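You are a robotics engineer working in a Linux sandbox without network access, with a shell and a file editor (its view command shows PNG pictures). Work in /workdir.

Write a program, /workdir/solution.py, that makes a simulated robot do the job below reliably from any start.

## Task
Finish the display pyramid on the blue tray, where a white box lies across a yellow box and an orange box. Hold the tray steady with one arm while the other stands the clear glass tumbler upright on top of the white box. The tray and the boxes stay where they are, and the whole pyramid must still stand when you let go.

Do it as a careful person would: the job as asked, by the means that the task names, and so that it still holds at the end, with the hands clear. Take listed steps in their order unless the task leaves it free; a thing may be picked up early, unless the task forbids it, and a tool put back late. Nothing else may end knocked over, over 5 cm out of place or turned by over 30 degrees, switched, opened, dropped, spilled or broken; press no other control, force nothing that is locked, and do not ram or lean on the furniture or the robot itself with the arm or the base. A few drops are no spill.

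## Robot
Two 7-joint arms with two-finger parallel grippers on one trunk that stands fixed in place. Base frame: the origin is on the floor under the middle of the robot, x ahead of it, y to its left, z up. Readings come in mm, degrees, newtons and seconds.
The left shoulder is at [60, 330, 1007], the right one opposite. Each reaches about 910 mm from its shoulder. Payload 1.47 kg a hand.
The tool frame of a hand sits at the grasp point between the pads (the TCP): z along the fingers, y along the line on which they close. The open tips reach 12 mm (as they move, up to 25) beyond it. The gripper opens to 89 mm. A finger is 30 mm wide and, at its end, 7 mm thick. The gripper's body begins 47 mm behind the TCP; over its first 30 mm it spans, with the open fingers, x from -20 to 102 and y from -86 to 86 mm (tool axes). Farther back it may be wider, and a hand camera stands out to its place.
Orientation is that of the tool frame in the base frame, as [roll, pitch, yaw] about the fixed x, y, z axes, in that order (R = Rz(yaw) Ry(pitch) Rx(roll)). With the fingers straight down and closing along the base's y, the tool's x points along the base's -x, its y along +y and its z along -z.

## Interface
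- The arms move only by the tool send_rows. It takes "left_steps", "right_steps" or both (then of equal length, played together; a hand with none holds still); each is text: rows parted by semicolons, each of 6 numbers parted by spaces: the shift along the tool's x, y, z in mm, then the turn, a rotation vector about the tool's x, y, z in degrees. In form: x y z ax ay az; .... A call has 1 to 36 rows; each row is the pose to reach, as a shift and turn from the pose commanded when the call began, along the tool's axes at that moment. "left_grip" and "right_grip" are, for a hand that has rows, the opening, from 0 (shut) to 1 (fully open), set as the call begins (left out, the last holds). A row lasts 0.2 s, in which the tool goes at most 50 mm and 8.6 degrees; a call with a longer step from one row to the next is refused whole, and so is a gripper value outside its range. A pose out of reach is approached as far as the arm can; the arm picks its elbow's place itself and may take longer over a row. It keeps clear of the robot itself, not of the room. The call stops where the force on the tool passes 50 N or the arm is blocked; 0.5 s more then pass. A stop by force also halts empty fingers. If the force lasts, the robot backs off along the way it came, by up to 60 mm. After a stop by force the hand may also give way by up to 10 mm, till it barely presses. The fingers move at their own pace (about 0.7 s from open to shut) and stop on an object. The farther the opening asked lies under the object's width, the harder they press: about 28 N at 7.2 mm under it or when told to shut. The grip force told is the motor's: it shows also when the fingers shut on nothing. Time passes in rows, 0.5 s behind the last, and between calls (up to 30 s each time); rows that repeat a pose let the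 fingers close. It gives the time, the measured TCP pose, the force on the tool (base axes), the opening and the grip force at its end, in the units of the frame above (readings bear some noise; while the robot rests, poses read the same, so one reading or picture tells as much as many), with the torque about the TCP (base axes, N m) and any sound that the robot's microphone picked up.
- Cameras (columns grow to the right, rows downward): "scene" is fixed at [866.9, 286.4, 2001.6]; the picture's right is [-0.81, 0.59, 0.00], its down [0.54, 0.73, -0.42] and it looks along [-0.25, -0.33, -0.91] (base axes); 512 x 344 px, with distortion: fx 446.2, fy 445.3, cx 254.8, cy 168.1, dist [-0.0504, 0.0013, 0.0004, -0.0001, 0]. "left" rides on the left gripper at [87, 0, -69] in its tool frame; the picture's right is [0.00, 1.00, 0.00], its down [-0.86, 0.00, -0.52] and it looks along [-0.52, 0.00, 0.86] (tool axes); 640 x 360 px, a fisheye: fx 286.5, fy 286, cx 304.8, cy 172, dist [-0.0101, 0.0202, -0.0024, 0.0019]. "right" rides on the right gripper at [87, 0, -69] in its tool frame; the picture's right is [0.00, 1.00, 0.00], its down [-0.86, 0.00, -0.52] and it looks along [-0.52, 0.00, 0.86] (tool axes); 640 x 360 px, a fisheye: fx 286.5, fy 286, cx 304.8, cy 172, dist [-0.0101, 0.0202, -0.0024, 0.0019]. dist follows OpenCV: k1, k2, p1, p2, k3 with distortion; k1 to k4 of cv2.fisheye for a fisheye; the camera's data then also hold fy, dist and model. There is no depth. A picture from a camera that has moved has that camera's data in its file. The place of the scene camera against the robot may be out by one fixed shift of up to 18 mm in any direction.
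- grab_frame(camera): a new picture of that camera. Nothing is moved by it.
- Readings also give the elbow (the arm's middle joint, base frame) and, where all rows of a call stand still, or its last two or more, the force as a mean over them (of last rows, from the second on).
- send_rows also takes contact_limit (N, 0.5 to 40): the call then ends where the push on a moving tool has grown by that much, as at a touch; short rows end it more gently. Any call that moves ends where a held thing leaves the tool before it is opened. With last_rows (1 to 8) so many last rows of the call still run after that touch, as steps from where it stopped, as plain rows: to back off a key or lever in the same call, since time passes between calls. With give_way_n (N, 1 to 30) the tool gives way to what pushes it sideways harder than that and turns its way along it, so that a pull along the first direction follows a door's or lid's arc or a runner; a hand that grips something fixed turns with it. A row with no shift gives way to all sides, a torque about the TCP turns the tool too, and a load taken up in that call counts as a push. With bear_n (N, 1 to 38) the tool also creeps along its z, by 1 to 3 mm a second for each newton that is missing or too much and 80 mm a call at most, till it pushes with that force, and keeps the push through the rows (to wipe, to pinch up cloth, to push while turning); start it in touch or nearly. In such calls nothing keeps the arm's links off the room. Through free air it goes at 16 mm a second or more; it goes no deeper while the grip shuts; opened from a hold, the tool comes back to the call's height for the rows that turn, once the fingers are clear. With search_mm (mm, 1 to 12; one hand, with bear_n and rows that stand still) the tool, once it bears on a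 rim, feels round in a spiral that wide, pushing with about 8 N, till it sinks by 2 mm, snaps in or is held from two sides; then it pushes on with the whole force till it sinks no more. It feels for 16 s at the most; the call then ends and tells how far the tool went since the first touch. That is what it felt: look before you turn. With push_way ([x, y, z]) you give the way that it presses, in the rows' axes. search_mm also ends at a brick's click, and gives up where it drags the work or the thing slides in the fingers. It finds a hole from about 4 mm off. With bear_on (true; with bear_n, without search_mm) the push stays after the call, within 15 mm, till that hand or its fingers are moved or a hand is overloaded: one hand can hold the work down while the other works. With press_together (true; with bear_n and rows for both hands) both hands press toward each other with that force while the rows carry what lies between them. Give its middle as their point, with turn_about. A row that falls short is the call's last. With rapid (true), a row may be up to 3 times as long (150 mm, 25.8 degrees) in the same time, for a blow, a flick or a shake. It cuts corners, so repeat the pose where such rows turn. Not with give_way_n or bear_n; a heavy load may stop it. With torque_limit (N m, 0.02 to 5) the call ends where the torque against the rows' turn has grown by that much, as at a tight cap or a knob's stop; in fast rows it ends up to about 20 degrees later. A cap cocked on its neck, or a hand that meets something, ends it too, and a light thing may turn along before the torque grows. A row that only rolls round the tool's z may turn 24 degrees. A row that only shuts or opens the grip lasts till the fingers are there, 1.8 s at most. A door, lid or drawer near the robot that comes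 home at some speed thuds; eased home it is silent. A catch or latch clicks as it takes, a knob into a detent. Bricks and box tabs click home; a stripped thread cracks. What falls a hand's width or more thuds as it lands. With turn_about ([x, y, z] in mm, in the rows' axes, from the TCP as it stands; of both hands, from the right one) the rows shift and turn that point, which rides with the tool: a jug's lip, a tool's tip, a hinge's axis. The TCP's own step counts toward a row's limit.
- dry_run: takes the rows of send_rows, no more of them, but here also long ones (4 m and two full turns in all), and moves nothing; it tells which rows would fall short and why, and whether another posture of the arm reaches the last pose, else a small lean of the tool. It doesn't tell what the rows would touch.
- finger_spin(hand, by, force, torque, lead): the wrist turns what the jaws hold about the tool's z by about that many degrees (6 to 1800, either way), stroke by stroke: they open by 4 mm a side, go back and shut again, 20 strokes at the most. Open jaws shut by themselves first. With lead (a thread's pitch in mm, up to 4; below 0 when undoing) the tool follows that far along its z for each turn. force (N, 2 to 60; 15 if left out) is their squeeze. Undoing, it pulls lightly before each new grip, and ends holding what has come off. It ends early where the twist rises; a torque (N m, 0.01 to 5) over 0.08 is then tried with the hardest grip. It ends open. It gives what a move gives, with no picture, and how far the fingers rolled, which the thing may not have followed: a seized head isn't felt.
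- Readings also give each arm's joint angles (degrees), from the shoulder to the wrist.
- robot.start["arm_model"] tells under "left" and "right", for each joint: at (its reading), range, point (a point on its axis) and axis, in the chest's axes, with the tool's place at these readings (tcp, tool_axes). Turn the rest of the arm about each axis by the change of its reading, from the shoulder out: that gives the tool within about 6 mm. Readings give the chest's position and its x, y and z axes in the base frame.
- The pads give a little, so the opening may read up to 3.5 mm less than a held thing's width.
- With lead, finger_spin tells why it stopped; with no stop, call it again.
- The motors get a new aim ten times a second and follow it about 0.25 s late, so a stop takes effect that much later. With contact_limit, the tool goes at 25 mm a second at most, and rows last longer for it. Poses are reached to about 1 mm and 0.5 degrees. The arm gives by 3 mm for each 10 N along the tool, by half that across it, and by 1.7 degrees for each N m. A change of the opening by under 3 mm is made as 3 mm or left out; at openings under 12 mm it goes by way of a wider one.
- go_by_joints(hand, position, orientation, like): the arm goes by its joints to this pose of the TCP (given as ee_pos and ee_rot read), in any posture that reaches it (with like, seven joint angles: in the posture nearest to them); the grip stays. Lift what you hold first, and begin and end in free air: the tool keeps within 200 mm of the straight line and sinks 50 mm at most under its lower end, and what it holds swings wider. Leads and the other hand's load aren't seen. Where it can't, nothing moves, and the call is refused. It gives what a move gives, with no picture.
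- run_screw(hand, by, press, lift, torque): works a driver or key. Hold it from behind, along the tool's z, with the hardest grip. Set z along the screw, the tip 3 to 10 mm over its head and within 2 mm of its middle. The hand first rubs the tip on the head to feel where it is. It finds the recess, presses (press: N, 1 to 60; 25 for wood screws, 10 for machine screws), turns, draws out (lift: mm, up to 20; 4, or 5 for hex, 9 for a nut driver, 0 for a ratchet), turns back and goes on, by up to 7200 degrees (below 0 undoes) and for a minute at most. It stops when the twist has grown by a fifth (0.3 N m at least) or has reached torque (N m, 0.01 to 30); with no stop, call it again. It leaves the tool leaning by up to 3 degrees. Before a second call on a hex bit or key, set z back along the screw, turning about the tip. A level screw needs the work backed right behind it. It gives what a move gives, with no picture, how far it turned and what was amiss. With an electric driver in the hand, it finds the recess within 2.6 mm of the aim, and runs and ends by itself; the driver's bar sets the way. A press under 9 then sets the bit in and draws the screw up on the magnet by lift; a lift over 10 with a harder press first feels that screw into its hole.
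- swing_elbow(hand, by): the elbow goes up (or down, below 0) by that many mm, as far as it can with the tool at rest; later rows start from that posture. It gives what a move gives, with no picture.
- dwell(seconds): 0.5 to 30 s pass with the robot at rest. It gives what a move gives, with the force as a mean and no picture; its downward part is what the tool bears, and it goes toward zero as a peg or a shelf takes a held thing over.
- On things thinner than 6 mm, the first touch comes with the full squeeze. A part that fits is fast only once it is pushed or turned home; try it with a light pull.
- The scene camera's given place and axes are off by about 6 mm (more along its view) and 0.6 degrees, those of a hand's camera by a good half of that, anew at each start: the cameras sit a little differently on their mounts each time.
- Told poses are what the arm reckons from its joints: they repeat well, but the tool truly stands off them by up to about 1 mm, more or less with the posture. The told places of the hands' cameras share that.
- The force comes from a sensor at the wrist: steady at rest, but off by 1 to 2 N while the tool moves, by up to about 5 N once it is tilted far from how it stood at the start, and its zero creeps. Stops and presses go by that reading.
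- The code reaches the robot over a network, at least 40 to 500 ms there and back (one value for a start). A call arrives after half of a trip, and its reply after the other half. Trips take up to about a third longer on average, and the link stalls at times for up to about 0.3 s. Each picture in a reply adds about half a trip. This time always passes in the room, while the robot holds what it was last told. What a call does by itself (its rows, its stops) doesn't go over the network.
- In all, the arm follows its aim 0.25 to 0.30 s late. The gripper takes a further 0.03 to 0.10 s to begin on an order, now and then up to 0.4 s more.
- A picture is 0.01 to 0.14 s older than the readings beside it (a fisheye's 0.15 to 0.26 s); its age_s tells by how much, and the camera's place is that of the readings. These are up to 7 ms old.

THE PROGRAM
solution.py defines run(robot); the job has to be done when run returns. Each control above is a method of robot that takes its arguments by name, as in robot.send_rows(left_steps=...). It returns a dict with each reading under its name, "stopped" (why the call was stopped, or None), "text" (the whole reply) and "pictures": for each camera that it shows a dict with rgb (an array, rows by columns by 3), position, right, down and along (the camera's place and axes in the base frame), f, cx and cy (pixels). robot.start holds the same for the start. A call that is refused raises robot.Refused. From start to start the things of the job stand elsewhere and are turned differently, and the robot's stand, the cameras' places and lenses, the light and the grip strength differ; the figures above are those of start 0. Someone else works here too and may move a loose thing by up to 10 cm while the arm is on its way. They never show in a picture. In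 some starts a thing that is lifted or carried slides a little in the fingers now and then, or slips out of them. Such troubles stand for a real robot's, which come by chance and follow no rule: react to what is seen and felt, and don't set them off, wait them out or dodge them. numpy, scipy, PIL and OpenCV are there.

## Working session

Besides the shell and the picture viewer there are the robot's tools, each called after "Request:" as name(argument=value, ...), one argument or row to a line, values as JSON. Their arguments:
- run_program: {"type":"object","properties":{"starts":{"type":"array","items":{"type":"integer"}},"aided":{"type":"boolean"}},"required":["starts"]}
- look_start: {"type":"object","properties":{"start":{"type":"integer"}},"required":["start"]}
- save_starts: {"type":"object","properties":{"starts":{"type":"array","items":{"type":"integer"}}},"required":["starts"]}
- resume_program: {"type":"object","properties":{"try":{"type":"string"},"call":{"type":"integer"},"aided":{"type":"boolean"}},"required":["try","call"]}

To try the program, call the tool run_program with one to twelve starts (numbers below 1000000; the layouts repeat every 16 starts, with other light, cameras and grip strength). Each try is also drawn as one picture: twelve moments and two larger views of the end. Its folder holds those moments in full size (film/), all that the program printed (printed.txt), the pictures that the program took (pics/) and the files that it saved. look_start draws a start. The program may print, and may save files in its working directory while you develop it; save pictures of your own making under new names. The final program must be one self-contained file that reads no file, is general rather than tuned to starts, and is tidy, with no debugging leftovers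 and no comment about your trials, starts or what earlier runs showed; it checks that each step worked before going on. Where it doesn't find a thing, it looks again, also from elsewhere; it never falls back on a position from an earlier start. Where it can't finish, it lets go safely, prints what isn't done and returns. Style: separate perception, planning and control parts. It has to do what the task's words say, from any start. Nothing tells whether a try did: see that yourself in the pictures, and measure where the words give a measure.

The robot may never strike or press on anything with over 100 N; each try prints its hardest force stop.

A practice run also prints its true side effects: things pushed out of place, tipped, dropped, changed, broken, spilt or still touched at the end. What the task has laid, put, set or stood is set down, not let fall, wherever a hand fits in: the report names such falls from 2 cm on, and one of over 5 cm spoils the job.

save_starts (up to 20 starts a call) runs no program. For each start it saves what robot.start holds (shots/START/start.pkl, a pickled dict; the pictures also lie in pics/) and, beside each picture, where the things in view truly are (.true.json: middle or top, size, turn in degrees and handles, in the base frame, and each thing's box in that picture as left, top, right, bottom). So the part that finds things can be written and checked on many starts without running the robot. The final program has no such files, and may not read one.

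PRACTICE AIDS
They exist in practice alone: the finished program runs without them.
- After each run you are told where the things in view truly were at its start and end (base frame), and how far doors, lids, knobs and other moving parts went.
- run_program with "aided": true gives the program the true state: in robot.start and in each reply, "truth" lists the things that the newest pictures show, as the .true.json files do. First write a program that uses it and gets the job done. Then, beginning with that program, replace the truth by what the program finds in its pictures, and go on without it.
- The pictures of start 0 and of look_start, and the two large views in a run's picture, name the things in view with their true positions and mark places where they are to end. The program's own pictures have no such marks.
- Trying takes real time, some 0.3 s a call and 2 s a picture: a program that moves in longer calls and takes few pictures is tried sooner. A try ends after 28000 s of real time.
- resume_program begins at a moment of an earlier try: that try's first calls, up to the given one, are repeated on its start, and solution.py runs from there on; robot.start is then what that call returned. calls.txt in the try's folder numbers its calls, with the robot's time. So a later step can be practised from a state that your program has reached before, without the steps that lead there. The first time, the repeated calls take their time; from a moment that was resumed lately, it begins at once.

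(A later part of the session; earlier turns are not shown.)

View /workdir/runs/022_start640002/film.png

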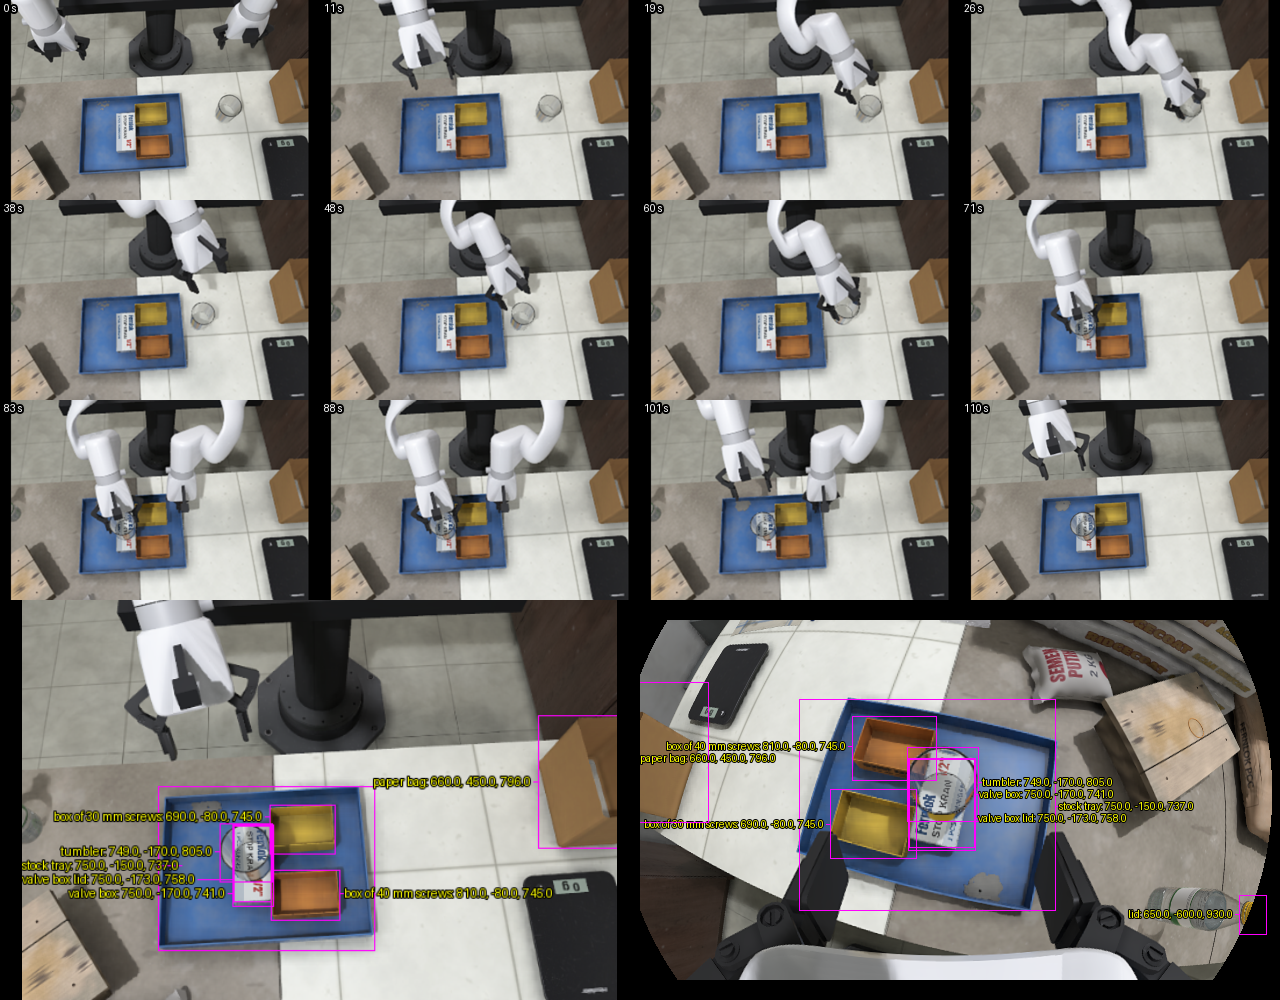

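View /workdir/runs/022_start640010/film.png

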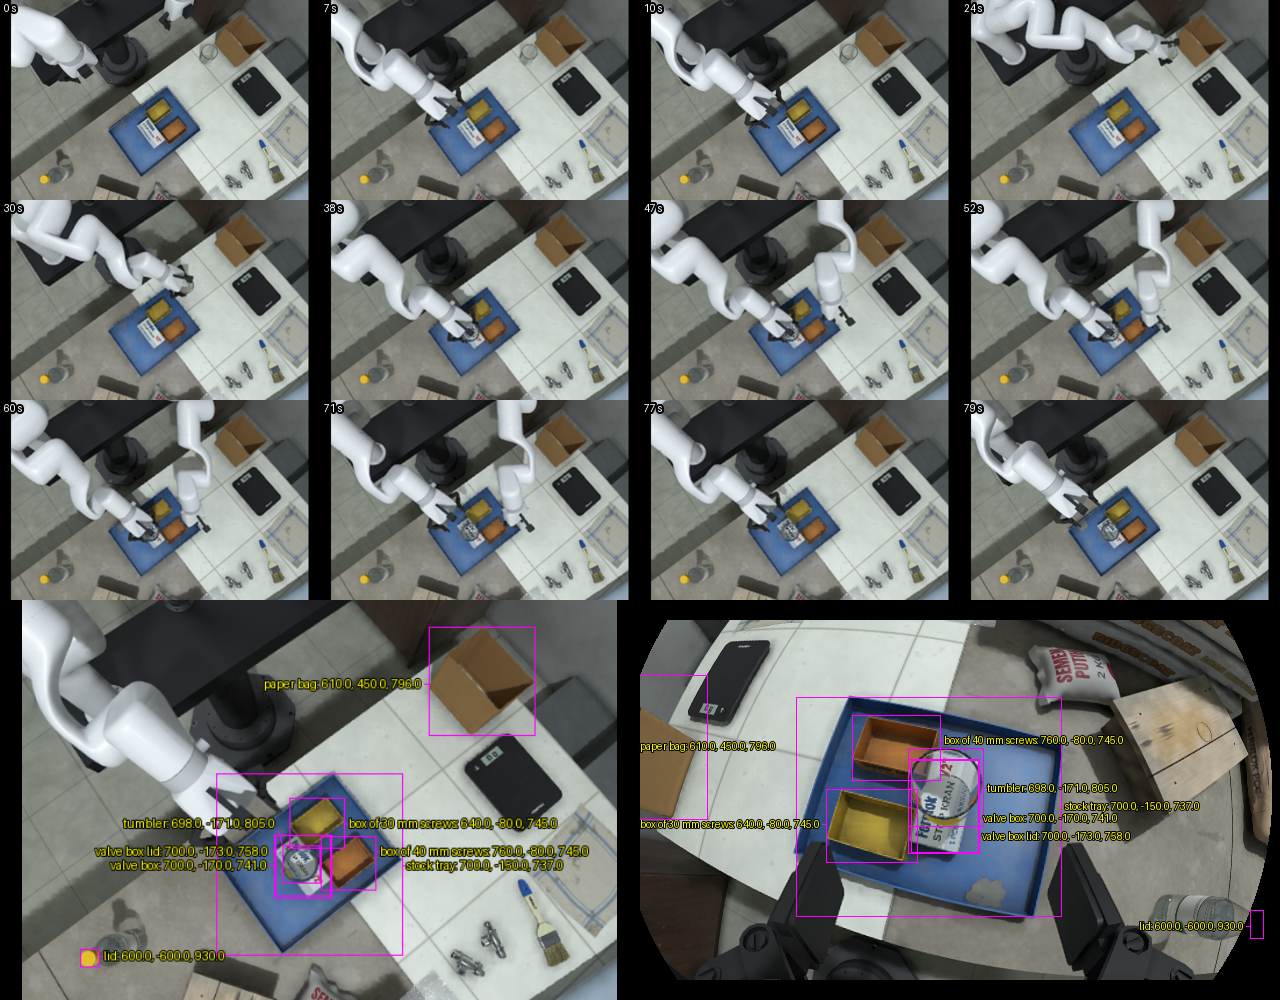

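Request:
run_program(
  starts=[640012,640013,640014,640015,318842,775019,206573,981126,453390,67281,829964,134707],
)

```text
start 640012: the program ran to its end; ended at 117 s after 73 calls; force stops 0; side effects: none; picture: runs/023_start640012/film.png
truly, at the start (base frame, mm): stock tray middle [750.0, -100.0, 737.0], turned -90.0 degrees; tumbler middle [570.0, 345.0, 766.0], turned -108.0 degrees; valve box middle [750.0, -120.0, 741.0], turned 0.0 degrees; box of 30 mm screws middle [690.0, -30.0, 745.0], turned -90.0 degrees; valve box lid middle [750.0, -123.0, 758.0], turned to -0.0 degrees (shut 0.0, open 170.0); paper bag middle [660.0, 500.0, 796.0]
truly, at the end (base frame, mm): stock tray middle [750.0, -100.0, 737.0], turned -90.0 degrees; tumbler middle [747.0, -119.0, 805.0], turned -143.0 degrees; valve box middle [750.0, -120.0, 741.0], turned 0.0 degrees; valve box lid middle [750.0, -123.0, 758.0], turned to -0.0 degrees (shut 0.0, open 170.0); box of 30 mm screws middle [690.0, -30.0, 745.0], turned -90.0 degrees; box of 40 mm screws middle [810.0, -30.0, 745.0], turned -90.0 degrees; paper bag middle [660.0, 501.0, 796.0]; lid middle [650.0, -550.0, 930.0], turned -90.0 degrees
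truly, parts that move: valve box lid turns from 0 (shut) to 170 (open) degrees: -0 at the start, -0 to -0 on the way, -0 at the end; kitchen scale tare button slides from 0 (shut) to 2 (open) mm: -0 at the start, -0 to -0 on the way, -0 at the end
Done: the glass stands upright on the white box, and both hands are clear.

start 640013: the program ran to its end; ended at 127 s after 68 calls; force stops 0; side effects: none; picture: runs/023_start640013/film.png
truly, at the start (base frame, mm): stock tray middle [750.0, -150.0, 737.0], turned -90.0 degrees; tumbler middle [619.0, 146.0, 766.0], turned 85.0 degrees; valve box middle [750.0, -170.0, 741.0], turned 0.0 degrees; paper bag middle [660.0, 450.0, 796.0]; box of 30 mm screws middle [690.0, -80.0, 745.0], turned -90.0 degrees; valve box lid middle [750.0, -173.0, 758.0], turned to -0.0 degrees (shut 0.0, open 170.0); kitchen scale tare button middle [824.0, 335.0, 739.0], slid to -0.0 (shut 0.0, open 2.0)
truly, at the end (base frame, mm): stock tray middle [750.0, -150.0, 737.0], turned -90.0 degrees; tumbler middle [750.0, -172.0, 805.0], turned 64.0 degrees; valve box middle [750.0, -170.0, 741.0], turned 0.0 degrees; valve box lid middle [750.0, -173.0, 758.0], turned to -0.0 degrees (shut 0.0, open 170.0); box of 30 mm screws middle [690.0, -80.0, 745.0], turned -90.0 degrees; box of 40 mm screws middle [810.0, -80.0, 745.0], turned -90.0 degrees; paper bag middle [660.0, 450.0, 796.0]; lid middle [650.0, -600.0, 930.0], turned -90.0 degrees
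truly, parts that move: valve box lid turns from 0 (shut) to 170 (open) degrees: -0 at the start, -0 to -0 on the way, -0 at the end; kitchen scale tare button slides from 0 (shut) to 2 (open) mm: -0 at the start, -0 to -0 on the way, -0 at the end
Starting over: the glass has slid 24 mm down in the fingers
Done: the glass stands upright on the white box, and both hands are clear.

start 640014: the program ran to its end; ended at 95 s after 66 calls; force stops 0; side effects: none; picture: runs/023_start640014/film.png
truly, at the start (base frame, mm): stock tray middle [700.0, -100.0, 737.0], turned -90.0 degrees; tumbler middle [636.0, 234.0, 766.0], turned 21.0 degrees; valve box middle [700.0, -120.0, 741.0], turned 0.0 degrees; box of 30 mm screws middle [640.0, -30.0, 745.0], turned -90.0 degrees; valve box lid middle [700.0, -123.0, 758.0], turned to -0.0 degrees (shut 0.0, open 170.0); paper bag middle [610.0, 500.0, 796.0]; lid middle [600.0, -550.0, 930.0], turned -90.0 degrees
truly, at the end (base frame, mm): stock tray middle [700.0, -100.0, 737.0], turned -90.0 degrees; tumbler middle [698.0, -121.0, 805.0], turned -8.0 degrees; valve box middle [700.0, -120.0, 741.0], turned 0.0 degrees; valve box lid middle [700.0, -123.0, 758.0], turned to -0.0 degrees (shut 0.0, open 170.0); box of 30 mm screws middle [640.0, -30.0, 745.0], turned -90.0 degrees; box of 40 mm screws middle [760.0, -30.0, 745.0], turned -90.0 degrees; paper bag middle [610.0, 500.0, 796.0]; lid middle [600.0, -550.0, 930.0], turned -90.0 degrees
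truly, parts that move: valve box lid turns from 0 (shut) to 170 (open) degrees: -0 at the start, -0 to -0 on the way, -0 at the end; kitchen scale tare button slides from 0 (shut) to 2 (open) mm: -0 at the start, -0 to -0 on the way, -0 at the end; angle valve handle turns from 0 (shut) to 90 (open) degrees: 0 at the start, 0 to 0 on the way, 0 at the end; angle valve handle turns from 0 (shut) to 90 (open) degrees: 0 at the start, 0 to 0 on the way, 0 at the end
Starting over: the glass has slid 24 mm down in the fingers
Done: the glass stands upright on the white box, and both hands are clear.

start 640015: the program ran to its end; ended at 84 s after 54 calls; force stops 0; side effects: none; picture: runs/023_start640015/film.png
truly, at the start (base frame, mm): stock tray middle [800.0, -150.0, 737.0], turned -90.0 degrees; tumbler middle [634.0, 263.0, 766.0], turned 20.0 degrees; valve box middle [800.0, -170.0, 741.0], turned 0.0 degrees; paper bag middle [710.0, 450.0, 796.0]; box of 30 mm screws middle [740.0, -80.0, 745.0], turned -90.0 degrees
truly, at the end (base frame, mm): stock tray middle [800.0, -150.0, 737.0], turned -90.0 degrees; tumbler middle [798.0, -170.0, 805.0], turned -14.0 degrees; valve box middle [800.0, -170.0, 741.0], turned 0.0 degrees; valve box lid middle [800.0, -173.0, 758.0], turned to -0.0 degrees (shut 0.0, open 170.0); box of 30 mm screws middle [740.0, -80.0, 745.0], turned -90.0 degrees; box of 40 mm screws middle [860.0, -80.0, 745.0], turned -90.0 degrees; lid middle [700.0, -600.0, 930.0], turned -90.0 degrees; paper bag middle [710.0, 450.0, 796.0]
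truly, parts that move: valve box lid turns from 0 (shut) to 170 (open) degrees: -0 at the start, -0 to -0 on the way, -0 at the end; kitchen scale tare button slides from 0 (shut) to 2 (open) mm: -0 at the start, -0 to -0 on the way, -0 at the end
Done: the glass stands upright on the white box, and both hands are clear.

start 318842: the program ran to its end; ended at 89 s after 52 calls; force stops 0; side effects: none; picture: runs/023_start318842/film.png
truly, at the start (base frame, mm): stock tray middle [700.0, -150.0, 737.0], turned -90.0 degrees; tumbler middle [563.0, 297.0, 766.0], turned 81.0 degrees; valve box middle [700.0, -170.0, 741.0], turned 0.0 degrees; box of 30 mm screws middle [640.0, -80.0, 745.0], turned -90.0 degrees; valve box lid middle [700.0, -173.0, 758.0], turned to -0.0 degrees (shut 0.0, open 170.0); paper bag middle [610.0, 450.0, 796.0]
truly, at the end (base frame, mm): stock tray middle [700.0, -151.0, 737.0], turned -90.0 degrees; tumbler middle [698.0, -170.0, 805.0], turned 40.0 degrees; valve box middle [700.0, -170.0, 741.0], turned 0.0 degrees; valve box lid middle [700.0, -173.0, 758.0], turned to -0.0 degrees (shut 0.0, open 170.0); box of 30 mm screws middle [640.0, -80.0, 745.0], turned -90.0 degrees; paper bag middle [610.0, 450.0, 796.0]; box of 40 mm screws middle [760.0, -80.0, 745.0], turned -90.0 degrees; lid middle [600.0, -600.0, 930.0], turned -90.0 degrees
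truly, parts that move: valve box lid turns from 0 (shut) to 170 (open) degrees: -0 at the start, -0 to -0 on the way, -0 at the end; kitchen scale tare button slides from 0 (shut) to 2 (open) mm: -0 at the start, -0 to -0 on the way, -0 at the end; angle valve handle turns from 0 (shut) to 90 (open) degrees: 0 at the start, 0 to 0 on the way, 0 at the end; angle valve handle turns from 0 (shut) to 90 (open) degrees: 0 at the start, 0 to 0 on the way, 0 at the end
Done: the glass stands upright on the white box, and both hands are clear.

start 775019: the program ran to its end; ended at 80 s after 51 calls; force stops 0; side effects: none; picture: runs/023_start775019/film.png
truly, at the start (base frame, mm): stock tray middle [750.0, -150.0, 737.0], turned -90.0 degrees; tumbler middle [654.0, 103.0, 766.0], turned 142.0 degrees; valve box middle [750.0, -170.0, 741.0], turned 0.0 degrees; paper bag middle [660.0, 450.0, 796.0]
truly, at the end (base frame, mm): stock tray middle [750.0, -149.0, 737.0], turned -90.0 degrees; tumbler middle [750.0, -170.0, 805.0], turned 117.0 degrees; valve box middle [750.0, -170.0, 741.0], turned 0.0 degrees; valve box lid middle [750.0, -173.0, 758.0], turned to -0.0 degrees (shut 0.0, open 170.0); box of 30 mm screws middle [690.0, -79.0, 745.0], turned -90.0 degrees; box of 40 mm screws middle [810.0, -79.0, 745.0], turned -90.0 degrees; paper bag middle [660.0, 450.0, 796.0]; lid middle [650.0, -600.0, 930.0], turned -90.0 degrees
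truly, parts that move: valve box lid turns from 0 (shut) to 170 (open) degrees: -0 at the start, -0 to -0 on the way, -0 at the end; kitchen scale tare button slides from 0 (shut) to 2 (open) mm: -0 at the start, -0 to -0 on the way, -0 at the end
Done: the glass stands upright on the white box, and both hands are clear.

start 206573: the program ran to its end; ended at 76 s after 49 calls; force stops 0; side effects: none; picture: runs/023_start206573/film.png
truly, at the start (base frame, mm): stock tray middle [750.0, -150.0, 737.0], turned -90.0 degrees; tumbler middle [619.0, 146.0, 766.0], turned 85.0 degrees; valve box middle [750.0, -170.0, 741.0], turned 0.0 degrees; box of 30 mm screws middle [690.0, -80.0, 745.0], turned -90.0 degrees; valve box lid middle [750.0, -173.0, 758.0], turned to -0.0 degrees (shut 0.0, open 170.0); lid middle [650.0, -600.0, 930.0], turned -90.0 degrees; paper bag middle [660.0, 450.0, 796.0]
truly, at the end (base frame, mm): stock tray middle [750.0, -150.0, 737.0], turned -90.0 degrees; tumbler middle [751.0, -170.0, 805.0], turned 58.0 degrees; valve box middle [750.0, -170.0, 741.0], turned 0.0 degrees; valve box lid middle [750.0, -173.0, 758.0], turned to -0.0 degrees (shut 0.0, open 170.0); box of 30 mm screws middle [690.0, -80.0, 745.0], turned -90.0 degrees; box of 40 mm screws middle [810.0, -80.0, 745.0], turned -90.0 degrees; paper bag middle [660.0, 450.0, 796.0]; lid middle [650.0, -600.0, 930.0], turned -90.0 degrees
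truly, parts that move: valve box lid turns from 0 (shut) to 170 (open) degrees: -0 at the start, -0 to -0 on the way, -0 at the end; kitchen scale tare button slides from 0 (shut) to 2 (open) mm: -0 at the start, -0 to -0 on the way, -0 at the end
Done: the glass stands upright on the white box, and both hands are clear.

start 981126: the program ran to its end; ended at 88 s after 50 calls; force stops 0; side effects: none; picture: runs/023_start981126/film.png
truly, at the start (base frame, mm): stock tray middle [700.0, -150.0, 737.0], turned -90.0 degrees; tumbler middle [616.0, 142.0, 766.0], turned 47.0 degrees; valve box middle [700.0, -170.0, 741.0], turned 0.0 degrees; lid middle [600.0, -600.0, 930.0], turned -90.0 degrees; valve box lid middle [700.0, -173.0, 758.0], turned to -0.0 degrees (shut 0.0, open 170.0); box of 30 mm screws middle [640.0, -80.0, 745.0], turned -90.0 degrees; water bottle middle [600.0, -600.0, 826.0], turned -90.0 degrees; paper bag middle [610.0, 450.0, 796.0]
truly, at the end (base frame, mm): stock tray middle [700.0, -150.0, 737.0], turned -90.0 degrees; tumbler middle [701.0, -169.0, 805.0], turned 21.0 degrees; valve box middle [700.0, -170.0, 741.0], turned 0.0 degrees; valve box lid middle [700.0, -173.0, 758.0], turned to -0.0 degrees (shut 0.0, open 170.0); box of 30 mm screws middle [640.0, -80.0, 745.0], turned -90.0 degrees; paper bag middle [610.0, 450.0, 796.0]; box of 40 mm screws middle [760.0, -80.0, 745.0], turned -90.0 degrees; lid middle [600.0, -600.0, 930.0], turned -90.0 degrees
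truly, parts that move: valve box lid turns from 0 (shut) to 170 (open) degrees: -0 at the start, -0 to -0 on the way, -0 at the end; kitchen scale tare button slides from 0 (shut) to 2 (open) mm: -0 at the start, -0 to -0 on the way, -0 at the end; angle valve handle turns from 0 (shut) to 90 (open) degrees: 0 at the start, 0 to 0 on the way, 0 at the end; angle valve handle turns from 0 (shut) to 90 (open) degrees: 0 at the start, 0 to 0 on the way, 0 at the end
Done: the glass stands upright on the white box, and both hands are clear.

start 453390: the program ran to its end; ended at 120 s after 73 calls; force stops 0; side effects: none; picture: runs/023_start453390/film.png
truly, at the start (base frame, mm): stock tray middle [700.0, -100.0, 737.0], turned -90.0 degrees; tumbler middle [636.0, 234.0, 766.0], turned 21.0 degrees; valve box middle [700.0, -120.0, 741.0], turned 0.0 degrees; box of 30 mm screws middle [640.0, -30.0, 745.0], turned -90.0 degrees; valve box lid middle [700.0, -123.0, 758.0], turned to -0.0 degrees (shut 0.0, open 170.0); lid middle [600.0, -550.0, 930.0], turned -90.0 degrees; paper bag middle [610.0, 500.0, 796.0]; box of 40 mm screws middle [760.0, -30.0, 745.0], turned -90.0 degrees; water bottle middle [600.0, -550.0, 826.0], turned -90.0 degrees
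truly, at the end (base frame, mm): stock tray middle [700.0, -100.0, 737.0], turned -90.0 degrees; tumbler middle [699.0, -119.0, 805.0], turned -6.0 degrees; valve box middle [700.0, -120.0, 741.0], turned 0.0 degrees; valve box lid middle [700.0, -123.0, 758.0], turned to -0.0 degrees (shut 0.0, open 170.0); box of 30 mm screws middle [640.0, -30.0, 745.0], turned -90.0 degrees; box of 40 mm screws middle [760.0, -30.0, 745.0], turned -90.0 degrees; paper bag middle [610.0, 500.0, 796.0]; lid middle [600.0, -550.0, 930.0], turned -90.0 degrees
truly, parts that move: valve box lid turns from 0 (shut) to 170 (open) degrees: -0 at the start, -0 to -0 on the way, -0 at the end; kitchen scale tare button slides from 0 (shut) to 2 (open) mm: -0 at the start, -0 to -0 on the way, -0 at the end; angle valve handle turns from 0 (shut) to 90 (open) degrees: 0 at the start, 0 to 0 on the way, 0 at the end; angle valve handle turns from 0 (shut) to 90 (open) degrees: 0 at the start, 0 to 0 on the way, 0 at the end; angle valve handle turns from 0 (shut) to 90 (open) degrees: 0 at the start, 0 to 0 on the way, 0 at the end
Done: the glass stands upright on the white box, and both hands are clear.

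start 67281: the program ran to its end; ended at 95 s after 69 calls; force stops 0; side effects: none; picture: runs/023_start67281/film.png
truly, at the start (base frame, mm): stock tray middle [750.0, -150.0, 737.0], turned -90.0 degrees; tumbler middle [612.0, 134.0, 766.0], turned 129.0 degrees; valve box middle [750.0, -170.0, 741.0], turned 0.0 degrees; lid middle [650.0, -600.0, 930.0], turned -90.0 degrees; water bottle middle [650.0, -600.0, 826.0], turned -90.0 degrees; valve box lid middle [750.0, -173.0, 758.0], turned to -0.0 degrees (shut 0.0, open 170.0); box of 30 mm screws middle [690.0, -80.0, 745.0], turned -90.0 degrees
truly, at the end (base frame, mm): stock tray middle [750.0, -150.0, 737.0], turned -90.0 degrees; tumbler middle [748.0, -171.0, 805.0], turned 94.0 degrees; valve box middle [750.0, -170.0, 741.0], turned 0.0 degrees; valve box lid middle [750.0, -173.0, 758.0], turned to -0.0 degrees (shut 0.0, open 170.0); box of 30 mm screws middle [690.0, -80.0, 745.0], turned -90.0 degrees; box of 40 mm screws middle [810.0, -80.0, 745.0], turned -90.0 degrees; paper bag middle [660.0, 450.0, 796.0]; lid middle [650.0, -600.0, 930.0], turned -90.0 degrees
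truly, parts that move: valve box lid turns from 0 (shut) to 170 (open) degrees: -0 at the start, -0 to -0 on the way, -0 at the end; kitchen scale tare button slides from 0 (shut) to 2 (open) mm: -0 at the start, -0 to -0 on the way, -0 at the end
Starting over: the glass has slid 22 mm down in the fingers
Done: the glass stands upright on the white box, and both hands are clear.

start 829964: the program ran to its end; ended at 78 s after 51 calls; force stops 0; side effects: none; picture: runs/023_start829964/film.png
truly, at the start (base frame, mm): stock tray middle [750.0, -100.0, 737.0], turned -90.0 degrees; tumbler middle [570.0, 345.0, 766.0], turned -108.0 degrees; valve box middle [750.0, -120.0, 741.0], turned 0.0 degrees; valve box lid middle [750.0, -123.0, 758.0], turned to -0.0 degrees (shut 0.0, open 170.0); box of 30 mm screws middle [690.0, -30.0, 745.0], turned -90.0 degrees; lid middle [650.0, -550.0, 930.0], turned -90.0 degrees; water bottle middle [650.0, -550.0, 826.0], turned -90.0 degrees; box of 40 mm screws middle [810.0, -30.0, 745.0], turned -90.0 degrees
truly, at the end (base frame, mm): stock tray middle [750.0, -100.0, 737.0], turned -90.0 degrees; tumbler middle [749.0, -118.0, 805.0], turned -144.0 degrees; valve box middle [750.0, -120.0, 741.0], turned 0.0 degrees; valve box lid middle [750.0, -123.0, 758.0], turned to -0.0 degrees (shut 0.0, open 170.0); box of 30 mm screws middle [690.0, -30.0, 745.0], turned -90.0 degrees; box of 40 mm screws middle [810.0, -30.0, 745.0], turned -90.0 degrees; paper bag middle [660.0, 500.0, 796.0]; lid middle [650.0, -550.0, 930.0], turned -90.0 degrees
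truly, parts that move: valve box lid turns from 0 (shut) to 170 (open) degrees: -0 at the start, -0 to -0 on the way, -0 at the end; kitchen scale tare button slides from 0 (shut) to 2 (open) mm: -0 at the start, -0 to -0 on the way, -0 at the end
Done: the glass stands upright on the white box, and both hands are clear.

start 134707: the program ran to its end; ended at 85 s after 53 calls; force stops 0; side effects: none; picture: runs/023_start134707/film.png
truly, at the start (base frame, mm): stock tray middle [750.0, -150.0, 737.0], turned -90.0 degrees; tumbler middle [624.0, 133.0, 766.0], turned 157.0 degrees; valve box middle [750.0, -170.0, 741.0], turned 0.0 degrees; lid middle [650.0, -600.0, 930.0], turned -90.0 degrees; valve box lid middle [750.0, -173.0, 758.0], turned to -0.0 degrees (shut 0.0, open 170.0); box of 30 mm screws middle [690.0, -80.0, 745.0], turned -90.0 degrees; water bottle middle [650.0, -600.0, 826.0], turned -90.0 degrees
truly, at the end (base frame, mm): stock tray middle [750.0, -150.0, 737.0], turned -90.0 degrees; tumbler middle [750.0, -169.0, 805.0], turned 131.0 degrees; valve box middle [750.0, -170.0, 741.0], turned 0.0 degrees; valve box lid middle [750.0, -173.0, 758.0], turned to -0.0 degrees (shut 0.0, open 170.0); box of 30 mm screws middle [690.0, -80.0, 745.0], turned -90.0 degrees; box of 40 mm screws middle [810.0, -80.0, 745.0], turned -90.0 degrees; paper bag middle [660.0, 450.0, 796.0]; lid middle [650.0, -600.0, 930.0], turned -90.0 degrees
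truly, parts that move: valve box lid turns from 0 (shut) to 170 (open) degrees: -0 at the start, -0 to -0 on the way, -0 at the end; kitchen scale tare button slides from 0 (shut) to 2 (open) mm: -0 at the start, -0 to -0 on the way, -0 at the end
Done: the glass stands upright on the white box, and both hands are clear.
```

```bash
cd /workdir && ls runs/023_start640012/film && python3 -c "
from PIL import Image, ImageDraw
import glob
S=[640012,640013,640014,640015,318842,775019,206573,981126,453390,67281,829964,134707]
W=Image.new('RGB',(4*480,3*322))
for i,s in enumerate(S):
    fs=sorted(glob.glob(f'runs/023_start{s}/film/*'))
    fs=[f for f in fs if f.endswith(('.png','.jpg'))]
    im=Image.open(f'runs/023_start{s}/film.png').convert('RGB').crop((960,400,1280,600)).resize((480,322),Image.LANCZOS); ImageDraw.Draw(im).text((60,5),str(s),fill=(255,255,0)); W.paste(im,((i%4)*480,(i//4)*322))
W.save('dev/m_023.png')
"; cmp solution.py dev/main.py && echo same
```

```text
00_0s.png
01_11s.png
02_13s.png
03_26s.png
04_40s.png
05_52s.png
06_59s.png
07_72s.png
08_86s.png
09_99s.png
10_106s.png
11_117s.png
same
```

View /workdir/dev/m_023.png

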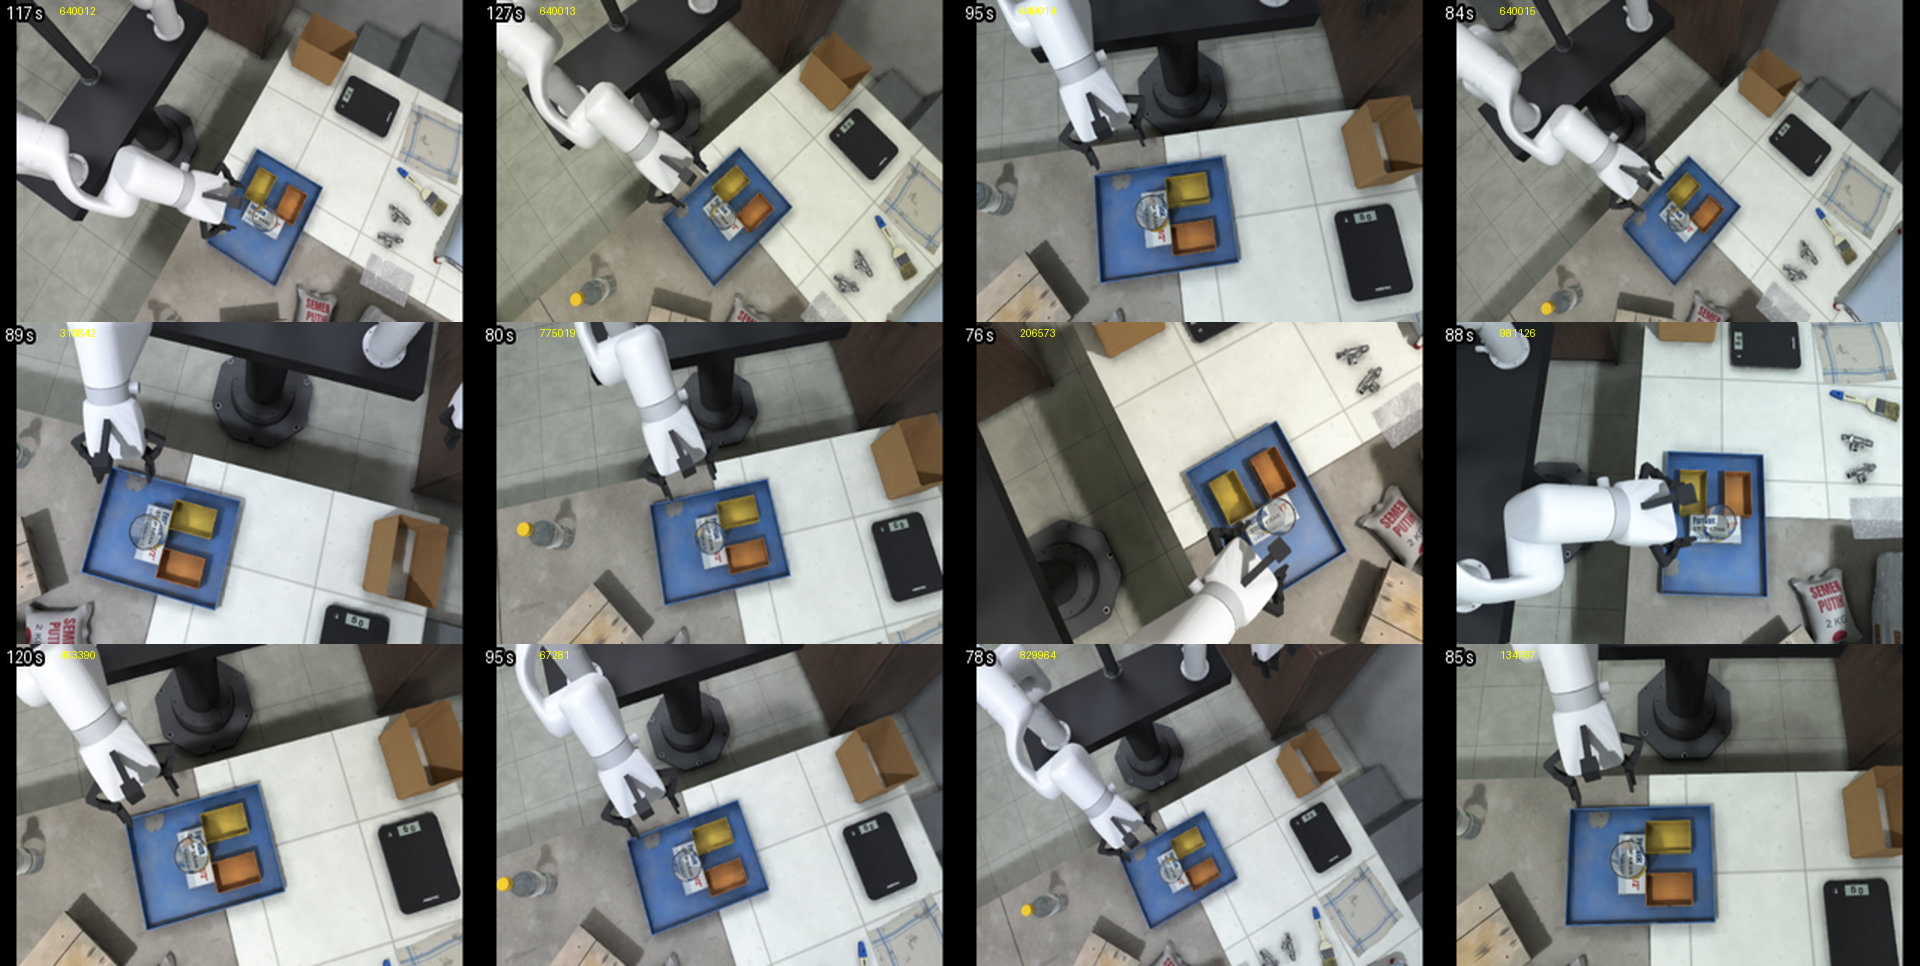

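View /workdir/runs/023_start640012/film.png

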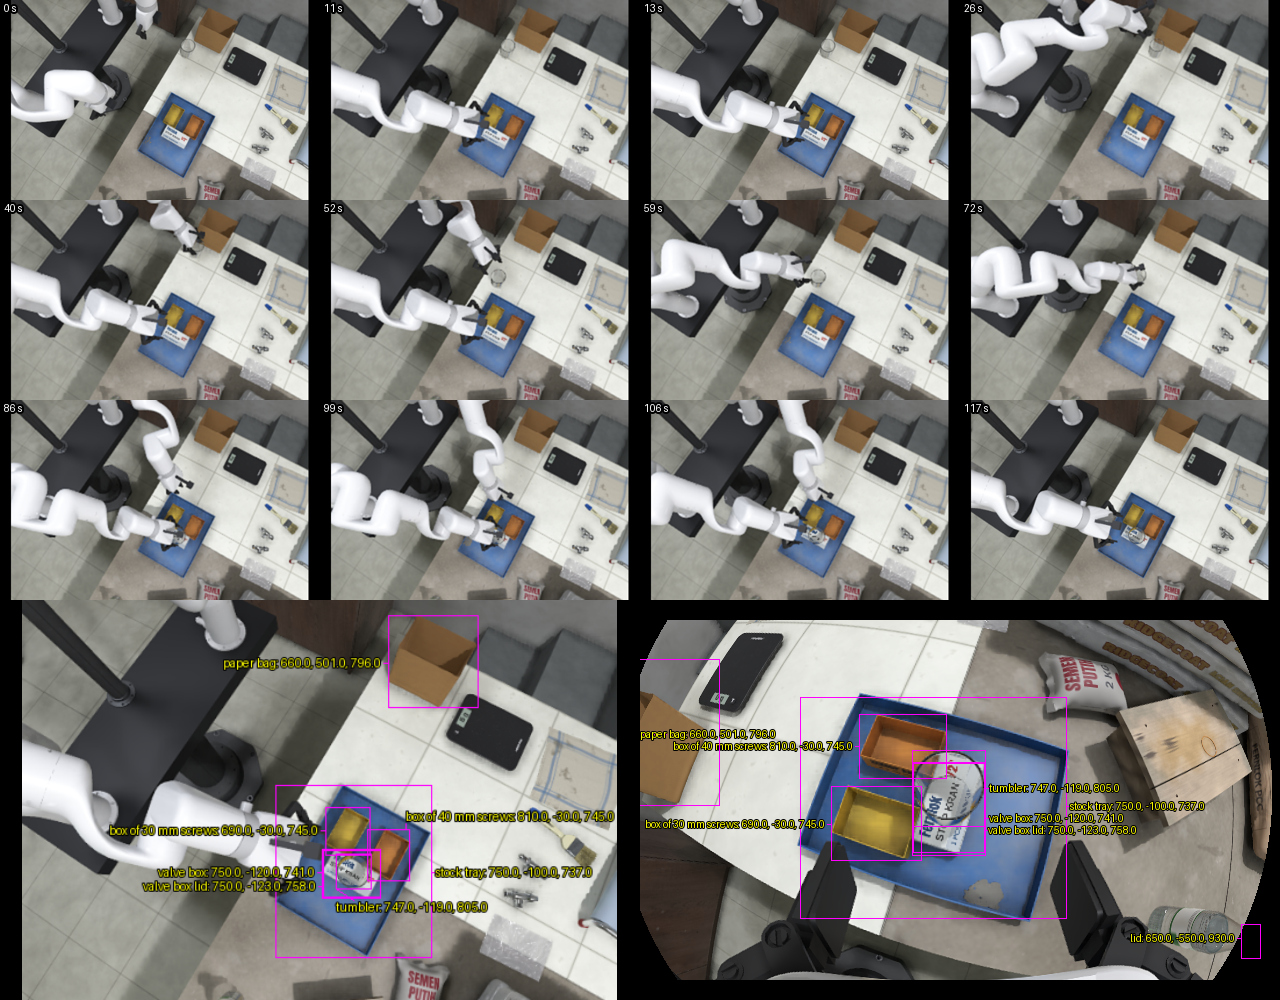

